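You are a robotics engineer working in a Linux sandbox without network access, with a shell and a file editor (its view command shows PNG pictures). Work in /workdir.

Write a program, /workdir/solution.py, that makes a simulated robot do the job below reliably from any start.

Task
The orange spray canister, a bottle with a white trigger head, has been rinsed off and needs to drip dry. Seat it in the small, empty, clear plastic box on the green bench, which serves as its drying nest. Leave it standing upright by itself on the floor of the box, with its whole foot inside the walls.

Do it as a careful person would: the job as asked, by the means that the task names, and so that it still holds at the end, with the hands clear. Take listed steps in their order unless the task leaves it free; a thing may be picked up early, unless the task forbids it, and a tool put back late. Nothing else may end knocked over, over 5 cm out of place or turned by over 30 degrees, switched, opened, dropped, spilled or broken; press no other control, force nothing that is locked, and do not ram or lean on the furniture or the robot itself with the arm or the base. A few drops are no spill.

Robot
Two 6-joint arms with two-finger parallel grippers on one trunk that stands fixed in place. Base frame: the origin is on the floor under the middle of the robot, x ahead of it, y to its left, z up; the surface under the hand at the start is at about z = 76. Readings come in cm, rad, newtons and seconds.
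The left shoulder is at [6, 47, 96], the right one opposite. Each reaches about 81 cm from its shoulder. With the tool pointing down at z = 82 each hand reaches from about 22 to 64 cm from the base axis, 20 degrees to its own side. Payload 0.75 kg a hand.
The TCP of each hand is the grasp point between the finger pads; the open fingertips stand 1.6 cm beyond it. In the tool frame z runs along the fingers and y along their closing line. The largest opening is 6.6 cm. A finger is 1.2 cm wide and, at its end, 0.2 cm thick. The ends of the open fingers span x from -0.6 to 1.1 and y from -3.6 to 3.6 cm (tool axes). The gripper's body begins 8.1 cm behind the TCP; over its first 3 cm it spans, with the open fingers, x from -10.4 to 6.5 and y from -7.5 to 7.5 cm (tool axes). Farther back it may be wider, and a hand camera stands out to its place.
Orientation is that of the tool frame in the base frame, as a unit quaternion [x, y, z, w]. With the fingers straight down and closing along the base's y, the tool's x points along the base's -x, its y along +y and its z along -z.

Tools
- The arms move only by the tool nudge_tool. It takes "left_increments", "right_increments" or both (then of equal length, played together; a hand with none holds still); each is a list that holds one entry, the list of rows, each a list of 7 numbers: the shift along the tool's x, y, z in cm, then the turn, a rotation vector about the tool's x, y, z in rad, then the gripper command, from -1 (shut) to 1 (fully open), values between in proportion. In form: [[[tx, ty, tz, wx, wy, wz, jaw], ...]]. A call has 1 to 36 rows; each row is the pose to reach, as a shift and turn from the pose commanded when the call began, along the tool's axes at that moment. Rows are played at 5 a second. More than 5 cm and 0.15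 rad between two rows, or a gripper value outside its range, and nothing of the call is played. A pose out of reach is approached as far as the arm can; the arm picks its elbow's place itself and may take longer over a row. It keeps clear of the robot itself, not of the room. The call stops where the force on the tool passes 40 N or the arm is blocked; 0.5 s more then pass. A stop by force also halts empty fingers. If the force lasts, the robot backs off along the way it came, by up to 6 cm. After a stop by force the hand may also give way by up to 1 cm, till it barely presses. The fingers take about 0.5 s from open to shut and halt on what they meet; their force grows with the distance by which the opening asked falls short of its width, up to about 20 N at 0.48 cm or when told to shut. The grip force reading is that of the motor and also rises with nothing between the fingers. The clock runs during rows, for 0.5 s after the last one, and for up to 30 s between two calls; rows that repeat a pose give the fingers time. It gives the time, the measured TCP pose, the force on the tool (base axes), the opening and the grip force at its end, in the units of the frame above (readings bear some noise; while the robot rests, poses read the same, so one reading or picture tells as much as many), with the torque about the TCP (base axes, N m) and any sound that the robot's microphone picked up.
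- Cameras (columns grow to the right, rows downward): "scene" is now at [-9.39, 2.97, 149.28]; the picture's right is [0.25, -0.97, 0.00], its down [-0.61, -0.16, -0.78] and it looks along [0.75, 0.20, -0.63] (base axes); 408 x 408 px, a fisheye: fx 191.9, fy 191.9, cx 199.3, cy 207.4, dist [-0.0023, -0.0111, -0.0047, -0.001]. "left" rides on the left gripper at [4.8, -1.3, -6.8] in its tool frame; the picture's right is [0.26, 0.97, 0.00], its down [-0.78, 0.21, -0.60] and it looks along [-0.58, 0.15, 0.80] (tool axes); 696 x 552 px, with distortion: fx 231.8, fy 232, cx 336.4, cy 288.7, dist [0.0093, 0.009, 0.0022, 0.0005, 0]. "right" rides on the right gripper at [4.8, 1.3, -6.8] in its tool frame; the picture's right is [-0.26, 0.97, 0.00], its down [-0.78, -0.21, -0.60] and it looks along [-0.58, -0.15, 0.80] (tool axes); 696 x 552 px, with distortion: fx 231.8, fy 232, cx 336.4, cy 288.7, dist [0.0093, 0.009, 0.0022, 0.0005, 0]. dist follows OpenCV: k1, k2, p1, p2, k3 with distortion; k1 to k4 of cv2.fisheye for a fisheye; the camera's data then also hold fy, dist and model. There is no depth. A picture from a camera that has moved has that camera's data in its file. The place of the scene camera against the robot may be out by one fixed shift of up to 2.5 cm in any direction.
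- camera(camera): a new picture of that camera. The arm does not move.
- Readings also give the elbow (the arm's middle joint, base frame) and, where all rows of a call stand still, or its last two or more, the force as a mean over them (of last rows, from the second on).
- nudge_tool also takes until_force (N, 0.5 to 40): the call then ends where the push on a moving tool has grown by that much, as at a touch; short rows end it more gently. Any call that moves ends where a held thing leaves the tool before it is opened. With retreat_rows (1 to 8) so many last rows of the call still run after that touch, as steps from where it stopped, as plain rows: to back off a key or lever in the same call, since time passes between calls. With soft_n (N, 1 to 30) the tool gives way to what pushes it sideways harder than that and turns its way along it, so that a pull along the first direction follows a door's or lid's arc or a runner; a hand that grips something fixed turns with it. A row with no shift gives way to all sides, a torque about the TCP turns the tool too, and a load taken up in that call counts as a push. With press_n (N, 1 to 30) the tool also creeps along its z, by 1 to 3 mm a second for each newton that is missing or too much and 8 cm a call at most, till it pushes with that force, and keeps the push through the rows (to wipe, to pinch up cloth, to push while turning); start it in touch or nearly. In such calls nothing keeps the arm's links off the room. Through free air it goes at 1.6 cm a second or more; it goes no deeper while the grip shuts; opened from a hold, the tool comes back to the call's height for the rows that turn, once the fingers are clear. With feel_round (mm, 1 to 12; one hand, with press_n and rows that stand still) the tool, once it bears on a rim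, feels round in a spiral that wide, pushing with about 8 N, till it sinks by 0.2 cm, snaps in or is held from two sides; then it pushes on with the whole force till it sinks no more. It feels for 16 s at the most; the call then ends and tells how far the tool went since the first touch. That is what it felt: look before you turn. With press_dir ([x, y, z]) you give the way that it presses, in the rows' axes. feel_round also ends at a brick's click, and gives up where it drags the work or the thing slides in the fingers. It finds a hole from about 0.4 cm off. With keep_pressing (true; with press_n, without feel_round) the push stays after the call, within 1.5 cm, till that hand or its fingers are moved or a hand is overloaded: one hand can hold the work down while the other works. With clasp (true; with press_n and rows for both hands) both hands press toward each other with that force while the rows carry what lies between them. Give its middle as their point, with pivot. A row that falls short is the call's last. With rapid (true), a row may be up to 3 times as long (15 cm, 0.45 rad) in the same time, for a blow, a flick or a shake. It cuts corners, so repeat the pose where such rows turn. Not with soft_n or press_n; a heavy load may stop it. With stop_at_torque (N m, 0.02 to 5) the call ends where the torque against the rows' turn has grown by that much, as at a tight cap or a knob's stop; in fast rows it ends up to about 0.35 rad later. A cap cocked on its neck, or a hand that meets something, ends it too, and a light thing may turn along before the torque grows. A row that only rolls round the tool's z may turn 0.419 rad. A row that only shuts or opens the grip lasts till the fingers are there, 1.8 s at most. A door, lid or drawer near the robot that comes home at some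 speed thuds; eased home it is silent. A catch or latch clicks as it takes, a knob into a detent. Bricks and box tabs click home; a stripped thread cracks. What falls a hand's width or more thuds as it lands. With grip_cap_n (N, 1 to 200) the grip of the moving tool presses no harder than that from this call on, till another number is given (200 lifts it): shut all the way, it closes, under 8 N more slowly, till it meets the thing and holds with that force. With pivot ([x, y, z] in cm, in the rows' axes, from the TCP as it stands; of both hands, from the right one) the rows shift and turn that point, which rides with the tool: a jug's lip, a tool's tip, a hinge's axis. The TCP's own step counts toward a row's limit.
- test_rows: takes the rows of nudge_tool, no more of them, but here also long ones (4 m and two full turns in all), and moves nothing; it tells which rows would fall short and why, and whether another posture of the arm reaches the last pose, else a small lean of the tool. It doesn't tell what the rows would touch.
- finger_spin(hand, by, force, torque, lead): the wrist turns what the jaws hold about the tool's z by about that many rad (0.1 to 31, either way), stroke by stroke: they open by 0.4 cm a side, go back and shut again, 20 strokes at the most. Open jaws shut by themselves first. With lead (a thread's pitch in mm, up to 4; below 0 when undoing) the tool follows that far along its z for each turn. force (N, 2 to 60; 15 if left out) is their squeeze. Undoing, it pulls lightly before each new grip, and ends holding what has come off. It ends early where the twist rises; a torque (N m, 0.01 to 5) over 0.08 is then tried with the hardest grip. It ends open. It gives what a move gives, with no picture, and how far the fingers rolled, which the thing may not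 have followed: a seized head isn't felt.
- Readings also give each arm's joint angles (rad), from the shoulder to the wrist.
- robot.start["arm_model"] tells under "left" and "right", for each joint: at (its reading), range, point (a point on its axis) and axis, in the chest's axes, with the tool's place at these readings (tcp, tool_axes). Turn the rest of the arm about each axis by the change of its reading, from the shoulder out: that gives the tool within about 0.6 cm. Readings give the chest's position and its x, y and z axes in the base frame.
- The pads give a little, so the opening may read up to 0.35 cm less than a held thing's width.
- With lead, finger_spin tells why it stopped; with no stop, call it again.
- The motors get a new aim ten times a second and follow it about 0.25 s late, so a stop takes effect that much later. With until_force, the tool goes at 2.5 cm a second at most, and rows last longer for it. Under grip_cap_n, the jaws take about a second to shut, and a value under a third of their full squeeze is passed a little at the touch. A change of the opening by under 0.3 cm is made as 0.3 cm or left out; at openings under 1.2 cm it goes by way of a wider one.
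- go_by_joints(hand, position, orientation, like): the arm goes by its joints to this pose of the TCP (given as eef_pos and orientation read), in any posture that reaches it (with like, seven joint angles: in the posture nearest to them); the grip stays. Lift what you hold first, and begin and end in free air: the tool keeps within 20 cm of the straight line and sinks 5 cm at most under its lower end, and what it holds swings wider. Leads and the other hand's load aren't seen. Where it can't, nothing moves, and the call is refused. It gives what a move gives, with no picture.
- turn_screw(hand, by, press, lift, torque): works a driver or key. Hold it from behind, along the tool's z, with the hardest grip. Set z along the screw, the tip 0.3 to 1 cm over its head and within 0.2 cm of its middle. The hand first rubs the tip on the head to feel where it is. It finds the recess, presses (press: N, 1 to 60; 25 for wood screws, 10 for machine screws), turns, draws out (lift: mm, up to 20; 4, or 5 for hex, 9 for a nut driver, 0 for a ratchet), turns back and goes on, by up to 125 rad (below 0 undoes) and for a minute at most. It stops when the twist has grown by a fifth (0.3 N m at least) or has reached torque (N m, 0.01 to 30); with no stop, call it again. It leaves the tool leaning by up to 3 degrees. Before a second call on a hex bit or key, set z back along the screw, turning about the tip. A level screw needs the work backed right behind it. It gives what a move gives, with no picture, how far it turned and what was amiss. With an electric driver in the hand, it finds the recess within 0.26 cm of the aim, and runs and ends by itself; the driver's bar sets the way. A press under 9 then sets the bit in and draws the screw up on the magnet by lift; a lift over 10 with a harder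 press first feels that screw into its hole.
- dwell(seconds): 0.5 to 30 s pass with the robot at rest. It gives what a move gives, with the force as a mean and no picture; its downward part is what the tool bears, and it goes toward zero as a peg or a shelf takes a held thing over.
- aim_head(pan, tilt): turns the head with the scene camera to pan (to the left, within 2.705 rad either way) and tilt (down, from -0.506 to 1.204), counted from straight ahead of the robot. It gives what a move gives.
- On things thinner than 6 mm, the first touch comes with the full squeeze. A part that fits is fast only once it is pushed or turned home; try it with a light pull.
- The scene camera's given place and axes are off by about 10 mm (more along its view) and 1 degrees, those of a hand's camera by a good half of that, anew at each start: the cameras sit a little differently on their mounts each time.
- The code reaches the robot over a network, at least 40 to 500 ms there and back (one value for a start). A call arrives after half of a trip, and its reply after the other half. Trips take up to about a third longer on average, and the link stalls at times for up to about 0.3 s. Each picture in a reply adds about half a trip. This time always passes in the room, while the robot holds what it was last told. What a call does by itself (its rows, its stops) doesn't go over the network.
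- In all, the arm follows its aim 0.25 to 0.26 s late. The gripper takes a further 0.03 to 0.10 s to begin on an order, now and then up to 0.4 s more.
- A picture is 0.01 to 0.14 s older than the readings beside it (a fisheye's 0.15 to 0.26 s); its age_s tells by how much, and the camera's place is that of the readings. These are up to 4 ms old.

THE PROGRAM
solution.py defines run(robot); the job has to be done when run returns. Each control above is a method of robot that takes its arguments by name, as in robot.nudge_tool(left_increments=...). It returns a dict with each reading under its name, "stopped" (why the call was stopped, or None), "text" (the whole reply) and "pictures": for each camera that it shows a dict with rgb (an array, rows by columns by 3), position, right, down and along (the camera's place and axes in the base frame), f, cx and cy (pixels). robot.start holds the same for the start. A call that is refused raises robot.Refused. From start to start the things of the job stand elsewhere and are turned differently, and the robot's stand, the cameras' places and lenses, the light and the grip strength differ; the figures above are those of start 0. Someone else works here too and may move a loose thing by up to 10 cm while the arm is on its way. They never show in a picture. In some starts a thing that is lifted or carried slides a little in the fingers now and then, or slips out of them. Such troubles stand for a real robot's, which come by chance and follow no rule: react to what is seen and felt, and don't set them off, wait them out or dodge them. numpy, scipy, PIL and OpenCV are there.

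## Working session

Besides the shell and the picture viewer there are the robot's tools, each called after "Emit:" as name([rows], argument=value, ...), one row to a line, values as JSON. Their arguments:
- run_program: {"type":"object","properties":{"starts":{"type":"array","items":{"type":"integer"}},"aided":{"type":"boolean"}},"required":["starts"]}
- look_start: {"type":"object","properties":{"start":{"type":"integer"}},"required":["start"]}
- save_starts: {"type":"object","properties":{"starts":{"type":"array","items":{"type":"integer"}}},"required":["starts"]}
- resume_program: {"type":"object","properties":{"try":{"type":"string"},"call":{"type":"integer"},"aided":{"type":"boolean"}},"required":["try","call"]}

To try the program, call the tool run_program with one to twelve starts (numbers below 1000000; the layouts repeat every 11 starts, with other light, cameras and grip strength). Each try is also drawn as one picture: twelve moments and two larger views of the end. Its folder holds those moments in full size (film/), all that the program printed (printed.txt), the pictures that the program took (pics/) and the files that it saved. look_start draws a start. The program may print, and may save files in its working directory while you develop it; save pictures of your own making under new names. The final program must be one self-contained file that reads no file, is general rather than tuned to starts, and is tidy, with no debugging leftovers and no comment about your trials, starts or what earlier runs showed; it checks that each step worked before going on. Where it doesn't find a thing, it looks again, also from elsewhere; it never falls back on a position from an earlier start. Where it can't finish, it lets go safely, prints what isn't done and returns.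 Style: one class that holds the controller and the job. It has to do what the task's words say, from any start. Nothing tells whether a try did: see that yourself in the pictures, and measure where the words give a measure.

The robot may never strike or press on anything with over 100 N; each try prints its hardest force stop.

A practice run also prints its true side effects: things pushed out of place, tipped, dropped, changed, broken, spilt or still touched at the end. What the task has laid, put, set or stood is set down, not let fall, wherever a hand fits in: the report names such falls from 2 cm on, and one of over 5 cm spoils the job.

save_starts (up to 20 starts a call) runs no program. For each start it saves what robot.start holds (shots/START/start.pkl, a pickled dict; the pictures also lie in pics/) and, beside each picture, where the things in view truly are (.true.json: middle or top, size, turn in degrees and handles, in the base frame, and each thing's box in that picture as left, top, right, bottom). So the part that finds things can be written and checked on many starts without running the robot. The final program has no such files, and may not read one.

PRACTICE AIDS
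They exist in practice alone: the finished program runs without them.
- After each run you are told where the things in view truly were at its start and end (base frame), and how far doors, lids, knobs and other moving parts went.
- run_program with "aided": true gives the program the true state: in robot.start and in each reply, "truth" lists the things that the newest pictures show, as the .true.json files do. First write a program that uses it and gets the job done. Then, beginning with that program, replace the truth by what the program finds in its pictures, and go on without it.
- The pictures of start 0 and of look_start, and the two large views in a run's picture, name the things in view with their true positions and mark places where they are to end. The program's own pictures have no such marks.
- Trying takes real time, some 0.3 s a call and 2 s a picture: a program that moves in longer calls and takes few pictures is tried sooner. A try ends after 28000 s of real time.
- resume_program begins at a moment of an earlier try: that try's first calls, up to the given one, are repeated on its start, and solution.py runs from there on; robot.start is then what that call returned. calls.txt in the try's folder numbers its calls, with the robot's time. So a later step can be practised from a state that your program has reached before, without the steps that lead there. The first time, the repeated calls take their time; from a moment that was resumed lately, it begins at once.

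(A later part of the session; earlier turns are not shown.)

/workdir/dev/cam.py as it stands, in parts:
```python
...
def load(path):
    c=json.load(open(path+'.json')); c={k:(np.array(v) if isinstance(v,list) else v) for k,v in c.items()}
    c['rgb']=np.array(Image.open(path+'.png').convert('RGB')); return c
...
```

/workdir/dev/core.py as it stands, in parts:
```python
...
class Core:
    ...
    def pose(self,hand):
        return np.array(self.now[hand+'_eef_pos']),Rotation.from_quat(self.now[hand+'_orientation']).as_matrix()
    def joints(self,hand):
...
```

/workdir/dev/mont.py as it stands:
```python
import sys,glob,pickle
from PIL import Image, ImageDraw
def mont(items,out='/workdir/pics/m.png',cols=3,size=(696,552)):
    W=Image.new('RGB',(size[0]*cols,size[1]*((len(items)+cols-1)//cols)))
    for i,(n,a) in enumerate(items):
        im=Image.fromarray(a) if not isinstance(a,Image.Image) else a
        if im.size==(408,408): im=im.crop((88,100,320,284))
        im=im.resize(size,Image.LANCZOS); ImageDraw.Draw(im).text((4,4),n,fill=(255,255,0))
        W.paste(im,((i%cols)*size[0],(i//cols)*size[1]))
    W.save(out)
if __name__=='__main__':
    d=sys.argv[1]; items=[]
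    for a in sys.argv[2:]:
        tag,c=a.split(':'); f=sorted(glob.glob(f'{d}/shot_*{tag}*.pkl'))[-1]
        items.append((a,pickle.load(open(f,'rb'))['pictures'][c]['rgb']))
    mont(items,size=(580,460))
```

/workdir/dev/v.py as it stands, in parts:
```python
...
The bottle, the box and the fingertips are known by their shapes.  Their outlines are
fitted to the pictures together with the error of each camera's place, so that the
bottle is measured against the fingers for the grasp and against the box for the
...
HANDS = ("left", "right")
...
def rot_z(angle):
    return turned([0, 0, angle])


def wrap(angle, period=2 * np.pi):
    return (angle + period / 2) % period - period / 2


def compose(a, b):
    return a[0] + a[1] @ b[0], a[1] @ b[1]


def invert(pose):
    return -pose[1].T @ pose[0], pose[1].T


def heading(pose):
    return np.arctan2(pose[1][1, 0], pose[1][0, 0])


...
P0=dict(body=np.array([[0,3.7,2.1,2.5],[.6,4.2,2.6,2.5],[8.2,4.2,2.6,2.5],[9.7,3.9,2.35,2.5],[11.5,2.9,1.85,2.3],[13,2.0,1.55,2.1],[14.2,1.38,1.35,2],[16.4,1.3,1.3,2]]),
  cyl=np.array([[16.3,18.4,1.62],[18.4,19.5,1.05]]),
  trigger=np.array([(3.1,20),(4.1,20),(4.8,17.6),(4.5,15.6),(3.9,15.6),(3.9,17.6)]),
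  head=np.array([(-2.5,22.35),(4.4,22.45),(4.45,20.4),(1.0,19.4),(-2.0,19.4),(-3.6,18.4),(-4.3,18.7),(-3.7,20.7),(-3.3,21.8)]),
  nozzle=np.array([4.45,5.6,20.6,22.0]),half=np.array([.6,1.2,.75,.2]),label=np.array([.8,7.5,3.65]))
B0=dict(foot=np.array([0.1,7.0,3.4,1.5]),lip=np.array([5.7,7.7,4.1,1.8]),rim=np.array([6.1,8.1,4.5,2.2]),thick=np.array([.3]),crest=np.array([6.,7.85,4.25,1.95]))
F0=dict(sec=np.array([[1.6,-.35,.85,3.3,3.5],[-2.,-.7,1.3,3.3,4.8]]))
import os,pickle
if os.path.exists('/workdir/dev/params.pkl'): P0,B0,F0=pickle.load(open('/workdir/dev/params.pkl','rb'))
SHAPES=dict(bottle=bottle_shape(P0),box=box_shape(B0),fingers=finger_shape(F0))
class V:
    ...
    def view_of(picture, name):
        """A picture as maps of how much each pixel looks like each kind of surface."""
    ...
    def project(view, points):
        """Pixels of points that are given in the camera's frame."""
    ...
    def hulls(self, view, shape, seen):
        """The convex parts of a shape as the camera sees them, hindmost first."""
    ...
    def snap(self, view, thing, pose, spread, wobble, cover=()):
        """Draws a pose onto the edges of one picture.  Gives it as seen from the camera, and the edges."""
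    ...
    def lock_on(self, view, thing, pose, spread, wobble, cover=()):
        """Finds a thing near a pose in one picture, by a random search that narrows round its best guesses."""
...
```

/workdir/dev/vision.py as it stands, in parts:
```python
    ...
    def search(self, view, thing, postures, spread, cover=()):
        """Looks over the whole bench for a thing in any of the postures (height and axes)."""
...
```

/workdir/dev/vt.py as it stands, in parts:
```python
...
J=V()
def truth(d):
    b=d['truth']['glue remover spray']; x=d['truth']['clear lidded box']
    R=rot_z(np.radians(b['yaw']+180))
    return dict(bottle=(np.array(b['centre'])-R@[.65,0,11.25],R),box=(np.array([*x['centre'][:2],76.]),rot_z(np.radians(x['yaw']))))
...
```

View /workdir/pics/m.png

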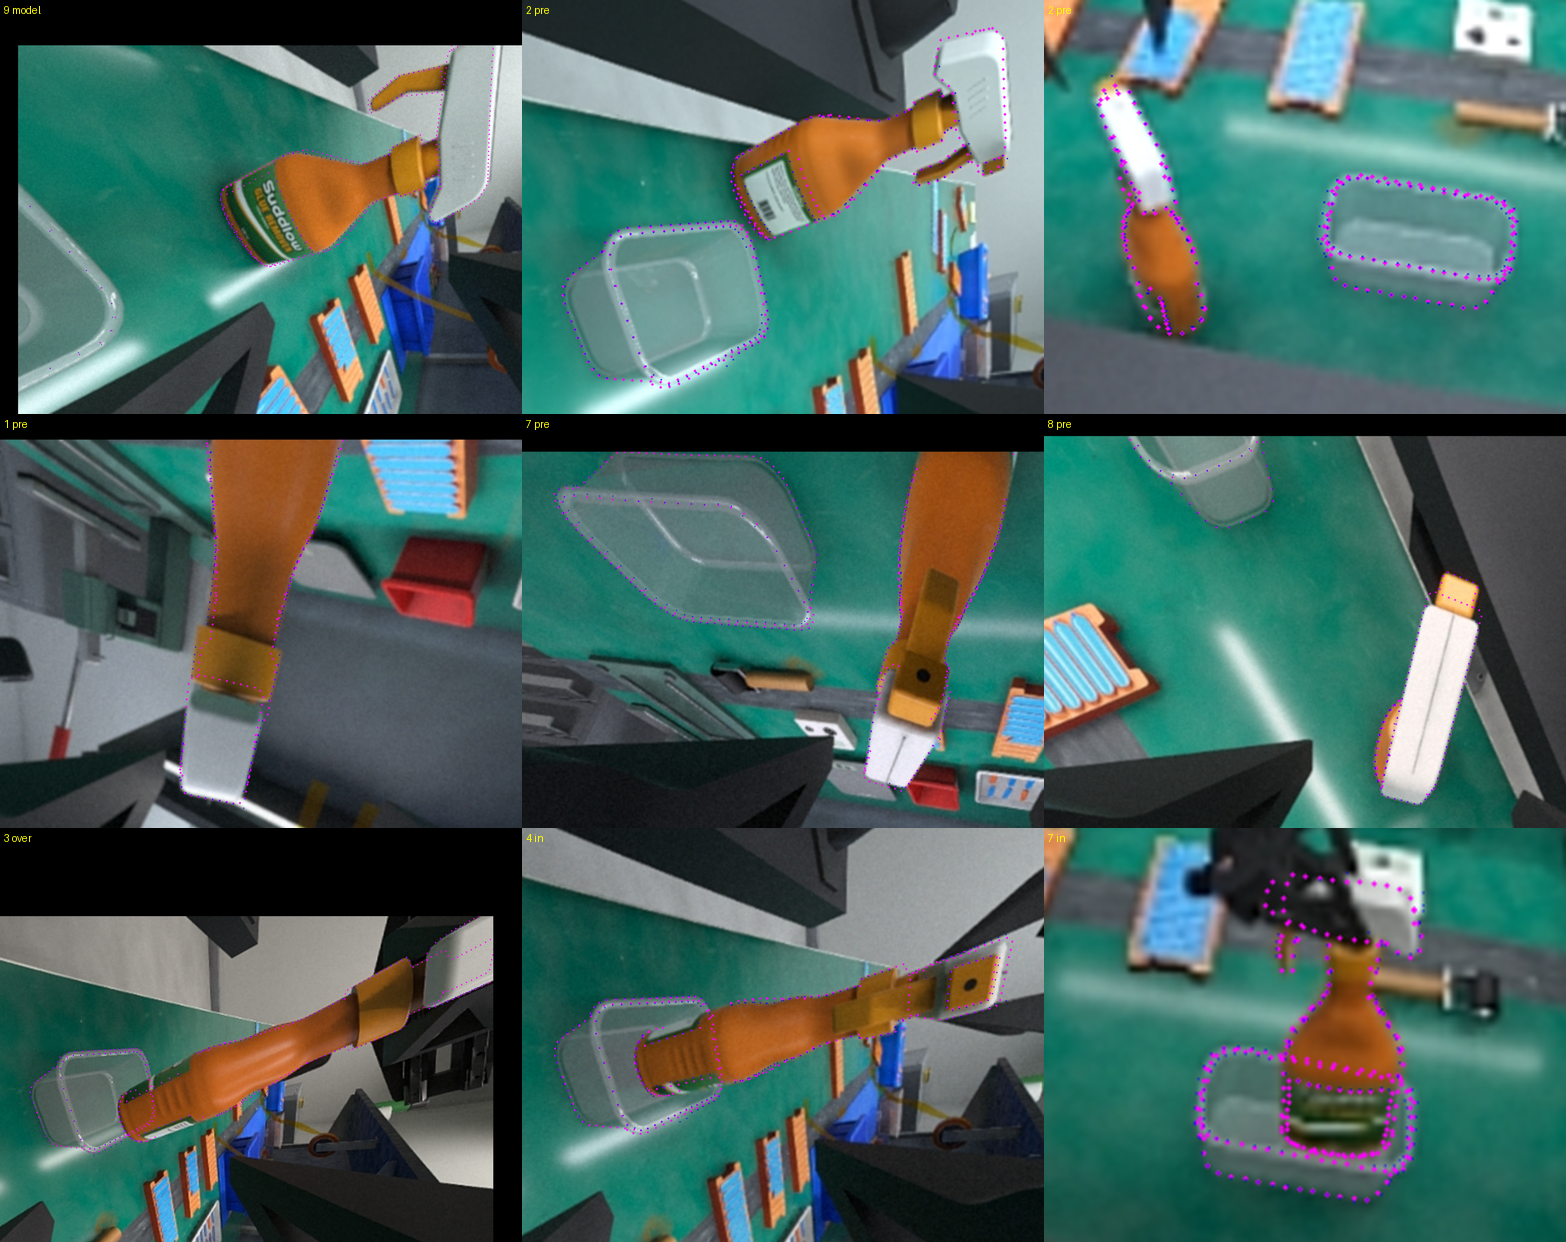

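```bash
cd /workdir/dev; cat > cal.py <<'E'
from vt import *
import v as M, copy, sys
thing=sys.argv[1]
P={'bottle':P0,'box':B0,'fingers':F0}[thing]; build={'bottle':bottle_shape,'box':box_shape,'fingers':finger_shape}[thing]
if thing=='bottle' and len(P['body'])==8:
    P['body']=np.array([[0,3.7,2.1,2.5],[.6,4.2,2.6,2.5],[8.2,4.2,2.6,2.5],[9.3,4.0,2.45,2.5],[10.4,3.5,2.05,2.4],[12.,2.6,1.75,2.3],[13.2,1.9,1.55,2.1],[14.2,1.38,1.35,2],[16.4,1.3,1.3,2]])
    SHAPES[thing]=build(P)
S={k:np.full(a.shape,.15) for k,a in P.items()}
if thing=='bottle':
    S['body'][:,0]=.03; S['body'][0,0]=1e-3; S['body'][1,2]=.01; S['head'][1,1]=.003; S['half'][1]=.02
if thing=='box': S['rim'][:3]=.003; S['foot'][0]=.02; S['lip'][0]=.02; S['foot'][1:]=.4; S['rim'][3]=.4; S['crest'][3]=.4
if thing=='fingers': S['sec'][:]=.4; S['sec'][:,0]=1e-3; S['sec'][0,3]=.03
flat=lambda P:np.concatenate([P[k].ravel() for k in P])
def unflat(x):
    o={};i=0
    for k in P: o[k]=x[i:i+P[k].size].reshape(P[k].shape); i+=P[k].size
    return o
x0=flat(P); sg=flat(S); x=x0.copy()
data=[]
def light(v): return dict(v,maps=v['maps'].astype(np.float16),tones=v['tones'].astype(np.float16))
def heavy(v): return dict(v,maps=v['maps'].astype(np.float32),tones=v['tones'].astype(np.float32))
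if thing=='fingers':
    for f in sorted(glob.glob('../shots/*/start.pkl'))[:60]:
        d=pickle.load(open(f,'rb'))
        for h in HANDS:
            v=J.view_of(d['pictures'][h],h); pose=(np.array(d[h+'_eef_pos']),Rotation.from_quat(d[h+'_orientation']).as_matrix())
            seen,e=J.lock_on(v,thing,pose,[.6,.6,.6,.01,.01,.01],.01)
            data.append([light(v),seen,(),pose])
else:
  for f in sorted(glob.glob('../runs/004_start*/shot_*.pkl')):
    d=pickle.load(open(f,'rb')); T=truth(d)
    if d['tag'] not in (('model','pre','over','lifted') if thing=='bottle' else ('pre','lifted','in')): continue
    for c in d['pictures']:
        if c=='scene' or (c=='left' and d['tag'] in('over','lifted')): continue
        v=J.view_of(d['pictures'][c],c)
        seen,e=J.lock_on(v,'bottle',T['bottle'],[1.5,1.5,1,.1,.1,.15],.07); cover=()
        if thing=='box':
            cover=J.hulls(v,SHAPES['bottle'],seen)
            seen,e=J.lock_on(v,'box',T['box'],[1.5,1.5,1,.02,.02,.1],.07,cover)
        if e['share']>.4 and e['count']>60: data.append([light(v),seen,cover,None])
print(len(data))
def resid(v,shape,seen,e,who):
    out=np.zeros(len(who)); pts=e['points']
    for j in np.unique(who):
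        m=who==j
        if j>=1000: 
            out[m]=((J.project(v,shape['marks'][1][j-1000]@seen[1].T+seen[0])-e['pixels'][m])*e['normals'][m]).sum(1)
        else:
            px=J.project(v,shape['parts'][j][1]@seen[1].T+seen[0]); sup=(px@e['normals'][m].T)
            k=e['top'][m]; a=e['share_'][m]
            out[m]=sup[k[:,0],np.arange(m.sum())]*(1-a)+sup[k[:,1],np.arange(m.sum())]*a-(e['pixels'][m]*e['normals'][m]).sum(1)
    return out
for it in range(int(sys.argv[2])):
    shape=SHAPES[thing]=build(unflat(x)); pert=[build(unflat(x+.01*np.eye(len(x))[i])) for i in range(len(x))]
    H=np.diag(1/sg**2); g=(x-x0)/sg**2; sh=[]; offs=[]
    for rec in data:
        v=heavy(rec[0])
        if thing=='fingers': seen,e=J.snap(v,thing,compose(v['pose'],rec[1]),[.6,.6,.6,.002,.002,.002],.002)
        else: seen,e=J.snap(v,thing,compose(v['pose'],rec[1]),[1,1,1,.1,.1,.1],.03,rec[2])
        rec[1]=seen; sh.append(e['share'])
        n=len(e['points']); who=np.zeros(n,int); top=np.zeros((n,2),int); sa=np.zeros(n); bestd=np.full(n,9.)
        if n<20: continue
        for j,(kind,c) in enumerate(shape['parts']):
            px=J.project(v,c@seen[1].T+seen[0]); r=cv2.convexHull(px.astype(np.float32),returnPoints=False)[:,0]; r2=np.roll(r,-1)
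            d=c[r2]-c[r]; t=np.clip(((e['points'][:,None]-c[r])*d).sum(2)/((d*d).sum(1)+1e-12),0,1)
            dist=np.linalg.norm(c[r]+t[...,None]*d-e['points'][:,None],axis=2); k=dist.argmin(1); dm=dist.min(1); m=dm<bestd
            bestd[m]=dm[m]; who[m]=j; top[m]=np.c_[r[k],r2[k]][m]; sa[m]=t[np.arange(n),k][m]
        if 'marks' in shape:
            dist=np.linalg.norm(e['points'][:,None]-shape['marks'][1],axis=2); m=dist.min(1)<1e-6; who[m]=1000+dist.argmin(1)[m]
        e['top']=top; e['share_']=sa
        r0=resid(v,shape,seen,e,who)
        # vertex displacements give the Jacobian
        Js=np.zeros((n,len(x)))
        def pts_of(s):
            o=np.zeros((n,3))
            for j in np.unique(who):
                m=who==j
                o[m]=s['marks'][1][j-1000] if j>=1000 else s['parts'][j][1][top[m,0]]*(1-sa[m,None])+s['parts'][j][1][top[m,1]]*sa[m,None]
            return o
        p0=pts_of(shape); X=p0@seen[1].T+seen[0]
        slope=np.stack([((J.project(v,X+.01*seen[1][:,k])-J.project(v,X))*e['normals']).sum(1)/.01 for k in range(3)],1)
        for i,s in enumerate(pert): Js[:,i]=((pts_of(s)-p0)*slope).sum(1)/.01
        Jp=np.c_[slope,np.cross(p0,slope)]
        w=1/(1+r0**2)*min(1,60/n)
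        Hp=(Jp.T*w)@Jp+np.diag([1e-2]*3+[1e-1]*3); gp=(Jp.T*w)@r0
        if thing=='fingers':
            off=compose(invert(rec[3]),compose(v['pose'],seen))[0]; offs.append(off)
            Hp=Hp+np.diag([4]*3+[1e4]*3); gp=gp+np.r_[4*off,0,0,0]
        B=(Js.T*w)@Jp; Kk=B@np.linalg.inv(Hp)
        H+=(Js.T*w)@Js-Kk@B.T; g+=(Js.T*w)@r0-Kk@gp
    x=x-np.clip(np.linalg.solve(H,g),-.3,.3); print(it,np.mean(sh),np.min(sh),(np.mean(offs,0),np.std(offs,0)) if offs else '',flush=True)
P.update(unflat(x))
for k in P: print(k,P[k].tolist() and np.round(P[k],2).tolist())
allp=list(pickle.load(open('params.pkl','rb'))) if os.path.exists('params.pkl') else [P0,B0,F0]
allp[['bottle','box','fingers'].index(thing)]=P
pickle.dump(allp,open('params.pkl','wb'))
E
time python3 cal.py bottle 7; time python3 cal.py box 6; time python3 cal.py fingers 8
```

```text
40
0 0.6350108582363776 0.4431599229287091 
1 0.6917842064814799 0.5178571428571429 
2 0.712630381665948 0.5325443786982249 
3 0.7155398978524301 0.5357142857142857 
4 0.7155799681587127 0.5260115606936416 
5 0.7162204241409912 0.5406976744186046 
6 0.7161645959322553 0.5517241379310345 
body [[0.0, 3.32, 1.88, 2.42], [0.52, 4.04, 2.6, 2.62], [8.21, 4.05, 2.53, 2.61], [9.26, 3.69, 2.38, 2.54], [10.4, 3.14, 1.93, 2.43], [12.0, 2.29, 1.82, 2.31], [13.2, 1.65, 1.62, 2.04], [14.19, 1.31, 1.33, 1.97], [16.4, 1.31, 1.31, 1.99]]
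cyl [[16.43, 18.21, 1.62], [18.43, 19.38, 1.05]]
trigger [[3.27, 19.85], [4.0, 20.22], [4.64, 17.66], [4.37, 15.75], [3.87, 15.69], [4.01, 17.71]]
head [[-2.32, 22.18], [4.27, 22.45], [4.41, 20.52], [0.97, 19.52], [-1.94, 19.3], [-3.4, 18.42], [-4.0, 18.66], [-3.55, 20.63], [-3.03, 21.75]]
nozzle [4.46, 5.73, 20.77, 22.26]
half [0.7, 1.2, 0.78, 0.19]
label [1.5, 7.43, 3.63]
28
0 0.7954960087965743 0.7131782945736435 
1 0.803620125625468 0.7521367521367521 
2 0.8053955634512544 0.7524752475247525 
3 0.8058150501489523 0.751937984496124 
4 0.80609190507697 0.7524752475247525 
5 0.8061235567742457 0.7524752475247525 
foot [0.1, 7.03, 3.65, 2.2]
lip [5.7, 7.65, 4.03, 1.83]
rim [6.1, 8.1, 4.5, 2.54]
thick [0.47]
crest [5.77, 7.64, 4.2, 2.15]
40
0 0.7003537648879036 0.5979381443298969 (array([0.06, 0.05, 0.12]), array([0.5 , 0.42, 0.64]))
1 0.8136853147319568 0.7586206896551724 (array([-0.02,  0.05,  0.09]), array([0.5 , 0.42, 0.65]))
2 0.8670351443736788 0.7888888888888889 (array([-0.02,  0.05,  0.07]), array([0.49, 0.42, 0.64]))
3 0.8753614135087213 0.782608695652174 (array([-0.01,  0.05,  0.02]), array([0.49, 0.42, 0.63]))
4 0.8759196469578775 0.7934782608695652 (array([-0.01,  0.05,  0.01]), array([0.49, 0.42, 0.63]))
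5 0.8768983668950362 0.7912087912087912 (array([-0.01,  0.05,  0.01]), array([0.49, 0.42, 0.63]))
6 0.8768478483683804 0.7912087912087912 (array([-0.01,  0.05,  0.01]), array([0.49, 0.42, 0.63]))
7 0.8766767497208201 0.7912087912087912 (array([-0.01,  0.05,  0.01]), array([0.49, 0.42, 0.63]))
sec [[1.6, -0.1, 0.88, 3.26, 3.45], [-2.0, -1.45, 1.49, 3.57, 4.92]]
real	0m37.766s
user	0m50.149s
sys	0m0.677s

real	0m18.982s
user	0m18.615s
sys	0m0.530s

real	0m15.297s
user	0m14.876s
sys	0m0.484s
```

```bash
cd /workdir/dev; cat > t2.py <<'E'
from vt import *
import json
stand=[(0,rot_z(a)) for a in np.arange(16)*np.pi/8]
boxes=[(0,rot_z(a)) for a in np.arange(12)*np.pi/12]
for s in range(20):
    d=pickle.load(open(f'../shots/{s}/start.pkl','rb'))
    T=truth({'truth':{t['name']:t for t in json.load(open(f'../shots/{s}/pics/000_scene.true.json'))['things']}})
    v=J.view_of(d['pictures']['scene'],'scene'); out=f'{s:2d}'; t=time.time()
    for thing,post,per in (('bottle',stand,2*np.pi),('box',boxes,np.pi)):
        fits=J.search(v,thing,post,[2,2,.1,.01,.01,9])
        rows=[]
        for seen,e in fits:
            p=compose(v['pose'],seen); rows.append((np.linalg.norm((p[0]-T[thing][0])[:2]),abs(np.degrees(wrap(heading(p)-heading(T[thing]),per))),e['share'],e['count']))
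        bad=[r[2] for r in rows if r[0]>7]; flip=[r[2] for r in rows if r[0]<=7 and r[1]>25]
        out+=f' | {thing} d {rows[0][0]:.1f} yaw {rows[0][1]:3.0f} share {rows[0][2]:.2f} n {rows[0][3]:3d} wrongyaw {max(flip,default=0):.2f} false {max(bad,default=0):.2f}'
    print(out,f'{time.time()-t:.1f}s')
E
python3 t2.py; python3 -c "
import pickle;print(pickle.load(open('../runs/002_start6/shot_01_left.pkl','rb')).keys())"
```

```text
 0 | bottle d 1.2 yaw   4 share 0.59 n  84 wrongyaw 0.46 false 0.29 | box d 1.8 yaw   0 share 0.84 n  92 wrongyaw 0.00 false 0.37 1.7s
 1 | bottle d 3.5 yaw   3 share 0.61 n  74 wrongyaw 0.53 false 0.00 | box d 3.1 yaw   2 share 0.58 n  61 wrongyaw 0.00 false 0.42 1.5s
 2 | bottle d 1.6 yaw 180 share 0.73 n  90 wrongyaw 0.73 false 0.00 | box d 2.6 yaw   0 share 0.65 n  71 wrongyaw 0.00 false 0.36 1.6s
 3 | bottle d 4.8 yaw   3 share 0.78 n  85 wrongyaw 0.61 false 0.49 | box d 4.3 yaw   1 share 0.65 n  68 wrongyaw 0.00 false 0.40 1.6s
 4 | bottle d 1.6 yaw   6 share 0.53 n  66 wrongyaw 0.44 false 0.27 | box d 29.2 yaw  72 share 0.41 n  44 wrongyaw 0.00 false 0.41 1.2s
 5 | bottle d 2.7 yaw   1 share 0.65 n  91 wrongyaw 0.49 false 0.00 | box d 2.3 yaw   0 share 0.83 n  91 wrongyaw 0.00 false 0.37 1.5s
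 6 | bottle d 1.5 yaw   0 share 0.62 n  73 wrongyaw 0.50 false 0.30 | box d 1.6 yaw   1 share 0.56 n  60 wrongyaw 0.26 false 0.37 1.5s
 7 | bottle d 1.9 yaw   2 share 0.77 n 101 wrongyaw 0.60 false 0.00 | box d 1.5 yaw   1 share 0.72 n  78 wrongyaw 0.00 false 0.40 1.4s
 8 | bottle d 0.2 yaw   3 share 0.79 n  93 wrongyaw 0.65 false 0.00 | box d 1.5 yaw   2 share 0.80 n  87 wrongyaw 0.00 false 0.40 1.3s
 9 | bottle d 2.1 yaw   2 share 0.74 n  89 wrongyaw 0.66 false 0.00 | box d 2.2 yaw   1 share 0.82 n  89 wrongyaw 0.00 false 0.40 1.6s
10 | bottle d 2.1 yaw   4 share 0.43 n  56 wrongyaw 0.39 false 0.21 | box d 0.6 yaw   1 share 0.67 n  72 wrongyaw 0.00 false 0.38 1.1s
11 | bottle d 1.5 yaw   3 share 0.61 n  92 wrongyaw 0.48 false 0.00 | box d 1.7 yaw   2 share 0.69 n  75 wrongyaw 0.00 false 0.39 1.2s
12 | bottle d 2.1 yaw   1 share 0.56 n  64 wrongyaw 0.51 false 0.36 | box d 1.9 yaw   2 share 0.77 n  82 wrongyaw 0.00 false 0.33 1.2s
13 | bottle d 1.2 yaw   1 share 0.76 n  86 wrongyaw 0.74 false 0.00 | box d 1.5 yaw   0 share 0.76 n  83 wrongyaw 0.00 false 0.34 1.3s
14 | bottle d 3.0 yaw   3 share 0.76 n  85 wrongyaw 0.60 false 0.00 | box d 2.8 yaw   2 share 0.67 n  70 wrongyaw 0.00 false 0.39 1.2s
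15 | bottle d 0.6 yaw   6 share 0.55 n  69 wrongyaw 0.49 false 0.21 | box d 0.8 yaw   0 share 0.82 n  89 wrongyaw 0.00 false 0.37 1.3s
16 | bottle d 1.3 yaw   3 share 0.58 n  81 wrongyaw 0.49 false 0.00 | box d 2.5 yaw   1 share 0.72 n  77 wrongyaw 0.00 false 0.39 1.5s
17 | bottle d 1.0 yaw   1 share 0.61 n  78 wrongyaw 0.50 false 0.00 | box d 0.8 yaw   0 share 0.70 n  76 wrongyaw 0.00 false 0.39 1.4s
18 | bottle d 3.0 yaw   4 share 0.70 n  81 wrongyaw 0.53 false 0.00 | box d 2.2 yaw   2 share 0.81 n  88 wrongyaw 0.00 false 0.36 1.4s
19 | bottle d 1.6 yaw   1 share 0.80 n  92 wrongyaw 0.68 false 0.00 | box d 1.9 yaw   1 share 0.75 n  82 wrongyaw 0.00 false 0.38 1.3s
dict_keys(['stopped', 'text', 'taken', 'truth', 'pictures'])
```

```bash
cd /workdir; ls -la . dev; cat dev/head.py; cat dev/model.py
```

```text
.:
total 48
drwxr-xr-x  7 agent agent  4096 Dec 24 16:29 .
drwxr-xr-x 22 root  root   4096 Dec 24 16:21 ..
drwxr-xr-x  2 agent agent  4096 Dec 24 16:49 dev
-rw-r--r--  1 agent agent   732 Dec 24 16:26 lst.py
drwxr-xr-x  2 agent agent  4096 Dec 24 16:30 pics
drwxr-xr-x 12 agent agent  4096 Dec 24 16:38 runs
drwxr-xr-x 22 agent agent  4096 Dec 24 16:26 shots
-rw-r--r--  1 agent agent 13262 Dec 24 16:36 solution.py
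drwxr-xr-x  3 agent agent  4096 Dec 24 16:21 start0

dev:
total 144
drwxr-xr-x 2 agent agent  4096 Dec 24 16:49 .
drwxr-xr-x 7 agent agent  4096 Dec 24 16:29 ..
-rw-r--r-- 1 agent agent  2021 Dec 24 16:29 base.py
-rw-r--r-- 1 agent agent  5681 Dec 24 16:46 cal.py
-rw-r--r-- 1 agent agent   807 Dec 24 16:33 cam.py
-rw-r--r-- 1 agent agent  7895 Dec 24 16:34 core.py
-rw-r--r-- 1 agent agent   891 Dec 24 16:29 e1.py
-rw-r--r-- 1 agent agent  4288 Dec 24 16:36 e2.py
-rw-r--r-- 1 agent agent  2642 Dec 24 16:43 head.py
-rw-r--r-- 1 agent agent  1656 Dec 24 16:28 kin.py
-rw-r--r-- 1 agent agent   104 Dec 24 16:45 mkv.sh
-rw-r--r-- 1 agent agent  3427 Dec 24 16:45 model.py
-rw-r--r-- 1 agent agent   789 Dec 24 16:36 mont.py
-rw-r--r-- 1 agent agent  1579 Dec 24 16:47 params.pkl
-rw-r--r-- 1 agent agent  1079 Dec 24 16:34 plan0.py
-rw-r--r-- 1 agent agent  1242 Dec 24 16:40 rect.py
-rw-r--r-- 1 agent agent  1457 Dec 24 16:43 shapes.py
-rw-r--r-- 1 agent agent  9600 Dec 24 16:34 t0.py
-rw-r--r-- 1 agent agent   793 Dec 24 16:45 t1.py
-rw-r--r-- 1 agent agent  1053 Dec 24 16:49 t2.py
-rw-r--r-- 1 agent agent 21637 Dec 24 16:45 v.py
-rw-r--r-- 1 agent agent 15525 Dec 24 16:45 vision.py
-rw-r--r-- 1 agent agent  1236 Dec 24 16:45 vt.py
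"""Stand the orange spray bottle in the clear box.

The bottle, the box and the fingertips are known by their shapes.  Their outlines are
fitted to the pictures together with the error of each camera's place, so that the
bottle is measured against the fingers for the grasp and against the box for the
setting down.  One hand carries the bottle by its head while the other one watches.

Lengths are in cm and angles in rad.  A pose is a pair (position, axes as columns).
"""
import itertools

import cv2
import numpy as np
from scipy.spatial.transform import Rotation

HANDS = ("left", "right")
UP = np.array([0.0, 0.0, 1.0])
BENCH = 76.0


def unit(v):
    return v / (np.linalg.norm(v, axis=-1, keepdims=True) + 1e-12)


def turned(vector):
    return cv2.Rodrigues(np.asarray(vector, float))[0]


def turn_of(axes):
    return Rotation.from_matrix(axes).as_rotvec()


def rot_y(angle):
    return turned([0, angle, 0])


def rot_z(angle):
    return turned([0, 0, angle])


def wrap(angle, period=2 * np.pi):
    return (angle + period / 2) % period - period / 2


def compose(a, b):
    return a[0] + a[1] @ b[0], a[1] @ b[1]


def invert(pose):
    return -pose[1].T @ pose[0], pose[1].T


def heading(pose):
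    return np.arctan2(pose[1][1, 0], pose[1][0, 0])


def lean(pose):
    return np.arccos(np.clip(pose[1][2, 2], -1, 1))


def ramp(x, low, high):
    return np.clip((x - low) / (high - low), 0, 1)


def tool_axes(azimuth, tilt, roll=0.0):
    """Fingers tilted from straight down toward the azimuth; with no roll the camera is underneath."""
    return rot_z(azimuth) @ rot_y(np.pi - tilt) @ rot_z(roll)


def oval(z, a, b, power=2.0):
    t = np.linspace(0, 2 * np.pi, 28, endpoint=False)
    radius = (np.abs(np.cos(t)) ** power + np.abs(np.sin(t)) ** power) ** (-1 / power)
    return np.c_[a * radius * np.cos(t), b * radius * np.sin(t), np.full(len(t), z)]


def rounded(z, a, b, radius):
    t = (np.arange(4)[:, None] + np.linspace(0, 1, 5)) * np.pi / 2
    corner = np.sign([np.cos(t.mean(1)), np.sin(t.mean(1))])[:, :, None]
    x, y = corner[0] * (a - radius) + radius * np.cos(t), corner[1] * (b - radius) + radius * np.sin(t)
    return np.c_[x.ravel(), y.ravel(), np.full(t.size, z)]


def slab(profile, half, bevel):
    """A convex (x, z) profile drawn out to both sides, with bevelled edges."""
    profile = np.array(profile, float)
    inner = profile - bevel * unit(unit(profile - np.roll(profile, 1, 0)) + unit(profile - np.roll(profile, -1, 0)))
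    return np.array([[x, side * y, z] for side in (-1, 1)
                     for points, y in ((profile, half - bevel), (inner, half)) for x, z in points])

ORANGE, WHITE, MILK, DARK, RIM = range(5)
STEP_FILTER = np.array([1, 1.5, 1.5, 1, 0, -1, -1.5, -1.5, -1]) / 5
RIDGE_FILTER = np.array([-0.35, -0.1, 0.1, 0.25, 0.3, 0.25, 0.1, -0.1, -0.35])
def bottle_shape(P):
    rings=[oval(*r) for r in P['body']]
    parts=[(ORANGE,np.vstack(p)) for p in zip(rings,rings[1:])]
    parts+=[(ORANGE,np.vstack([oval(lo,r,r),oval(hi,r,r)])) for lo,hi,r in P['cyl']]
    parts+=[(ORANGE,slab(P['trigger'][k],P['half'][0],.1)) for k in ([0,1,2,5],[5,2,3,4])]
    parts+=[(WHITE,slab(P['head'][k],P['half'][1],P['half'][3])) for k in ([0,1,2,3,4,7,8],[4,5,6,7,8])]
    x0,x1,z0,z1=P['nozzle']
    parts+=[(ORANGE,slab([(x0,z0),(x1,z0),(x1,z1),(x0,z1)],P['half'][2],.1))]
    low,high,end=P['label']; _,a,b,power=P['body'][1]
    edge=[(x,z,(0,0,w)) for x in np.linspace(-end,end,11)[1:-1] for z,w in ((low,1),(high,-1))]
    edge+=[(x,z,(-np.sign(x),0,0)) for x in (-end,end) for z in np.linspace(low,high,10)[1:-1]]
    pts=np.array([(x,side*b*(1-abs(x/a)**power)**(1/power),z) for side in (-1,1) for x,z,_ in edge])
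    facing=unit(np.sign(pts)*np.abs(pts/[a,b,1])**(power-1)*[1/a,1/b,0])
    across=np.array([e[2] for e in edge]*2,float)
    across=unit(across-facing*(across*facing).sum(1,keepdims=True))
    def order(part,eye):
        if part[0]==WHITE: return 1 if eye[2]>19.4 else -1
        return 2 if part[1][:,0].min()>4 and eye[0]>4.4 else 0
    return dict(parts=parts,order=order,middle=np.array([0,0,10.]),marks=(ORANGE,pts,facing,across),
       blank=lambda p:(p[:,2]>low-.1)&(p[:,2]<high+.2)&(np.abs(p[:,0])<end+.25))
def box_shape(P):
    parts=[(MILK,np.vstack([rounded(*P['foot']),rounded(*P['lip'])])),(MILK,np.vstack([rounded(*P['rim']),rounded(P['rim'][0]-P['thick'][0],*P['rim'][1:])]))]
    ring=rounded(*P['crest']); nxt=np.roll(ring,-1,0)
    cnt=[8,1,1,1,1,4,1,1,1,1]; cnt=(cnt[1:]+cnt[:1])*2
    cnt=[1,1,1,1,12,1,1,1,1,5]*2
    pts=np.array([a+(b-a)*(k+.5)/n for a,b,n in zip(ring,nxt,cnt) for k in range(n)])
    across=np.repeat(unit(np.cross(nxt-ring,UP)),cnt,0)
    return dict(parts=parts,order=lambda part,eye:0,middle=np.array([0,0,3.]),marks=(RIM,pts,np.tile(UP,(len(pts),1)),across),blank=lambda p:np.zeros(len(p),bool))
def finger_shape(P):
    parts=[(DARK,np.array([(x,side*y,z) for z,x0,x1,y0,y1 in P['sec'] for x in (x0,x1) for y in (y0,y1)])) for side in (-1,1)]
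    return dict(parts=parts,order=lambda part,eye:0,middle=np.zeros(3),blank=lambda p:p[:,2]<P['sec'][-1][0]+.3)
P0=dict(body=np.array([[0,3.7,2.1,2.5],[.6,4.2,2.6,2.5],[8.2,4.2,2.6,2.5],[9.7,3.9,2.35,2.5],[11.5,2.9,1.85,2.3],[13,2.0,1.55,2.1],[14.2,1.38,1.35,2],[16.4,1.3,1.3,2]]),
  cyl=np.array([[16.3,18.4,1.62],[18.4,19.5,1.05]]),
  trigger=np.array([(3.1,20),(4.1,20),(4.8,17.6),(4.5,15.6),(3.9,15.6),(3.9,17.6)]),
  head=np.array([(-2.5,22.35),(4.4,22.45),(4.45,20.4),(1.0,19.4),(-2.0,19.4),(-3.6,18.4),(-4.3,18.7),(-3.7,20.7),(-3.3,21.8)]),
  nozzle=np.array([4.45,5.6,20.6,22.0]),half=np.array([.6,1.2,.75,.2]),label=np.array([.8,7.5,3.65]))
B0=dict(foot=np.array([0.1,7.0,3.4,1.5]),lip=np.array([5.7,7.7,4.1,1.8]),rim=np.array([6.1,8.1,4.5,2.2]),thick=np.array([.3]),crest=np.array([6.,7.85,4.25,1.95]))
F0=dict(sec=np.array([[1.6,-.35,.85,3.3,3.5],[-2.,-.7,1.3,3.3,4.8]]))
import os,pickle
if os.path.exists('/workdir/dev/params.pkl'): P0,B0,F0=pickle.load(open('/workdir/dev/params.pkl','rb'))
SHAPES=dict(bottle=bottle_shape(P0),box=box_shape(B0),fingers=finger_shape(F0))
```

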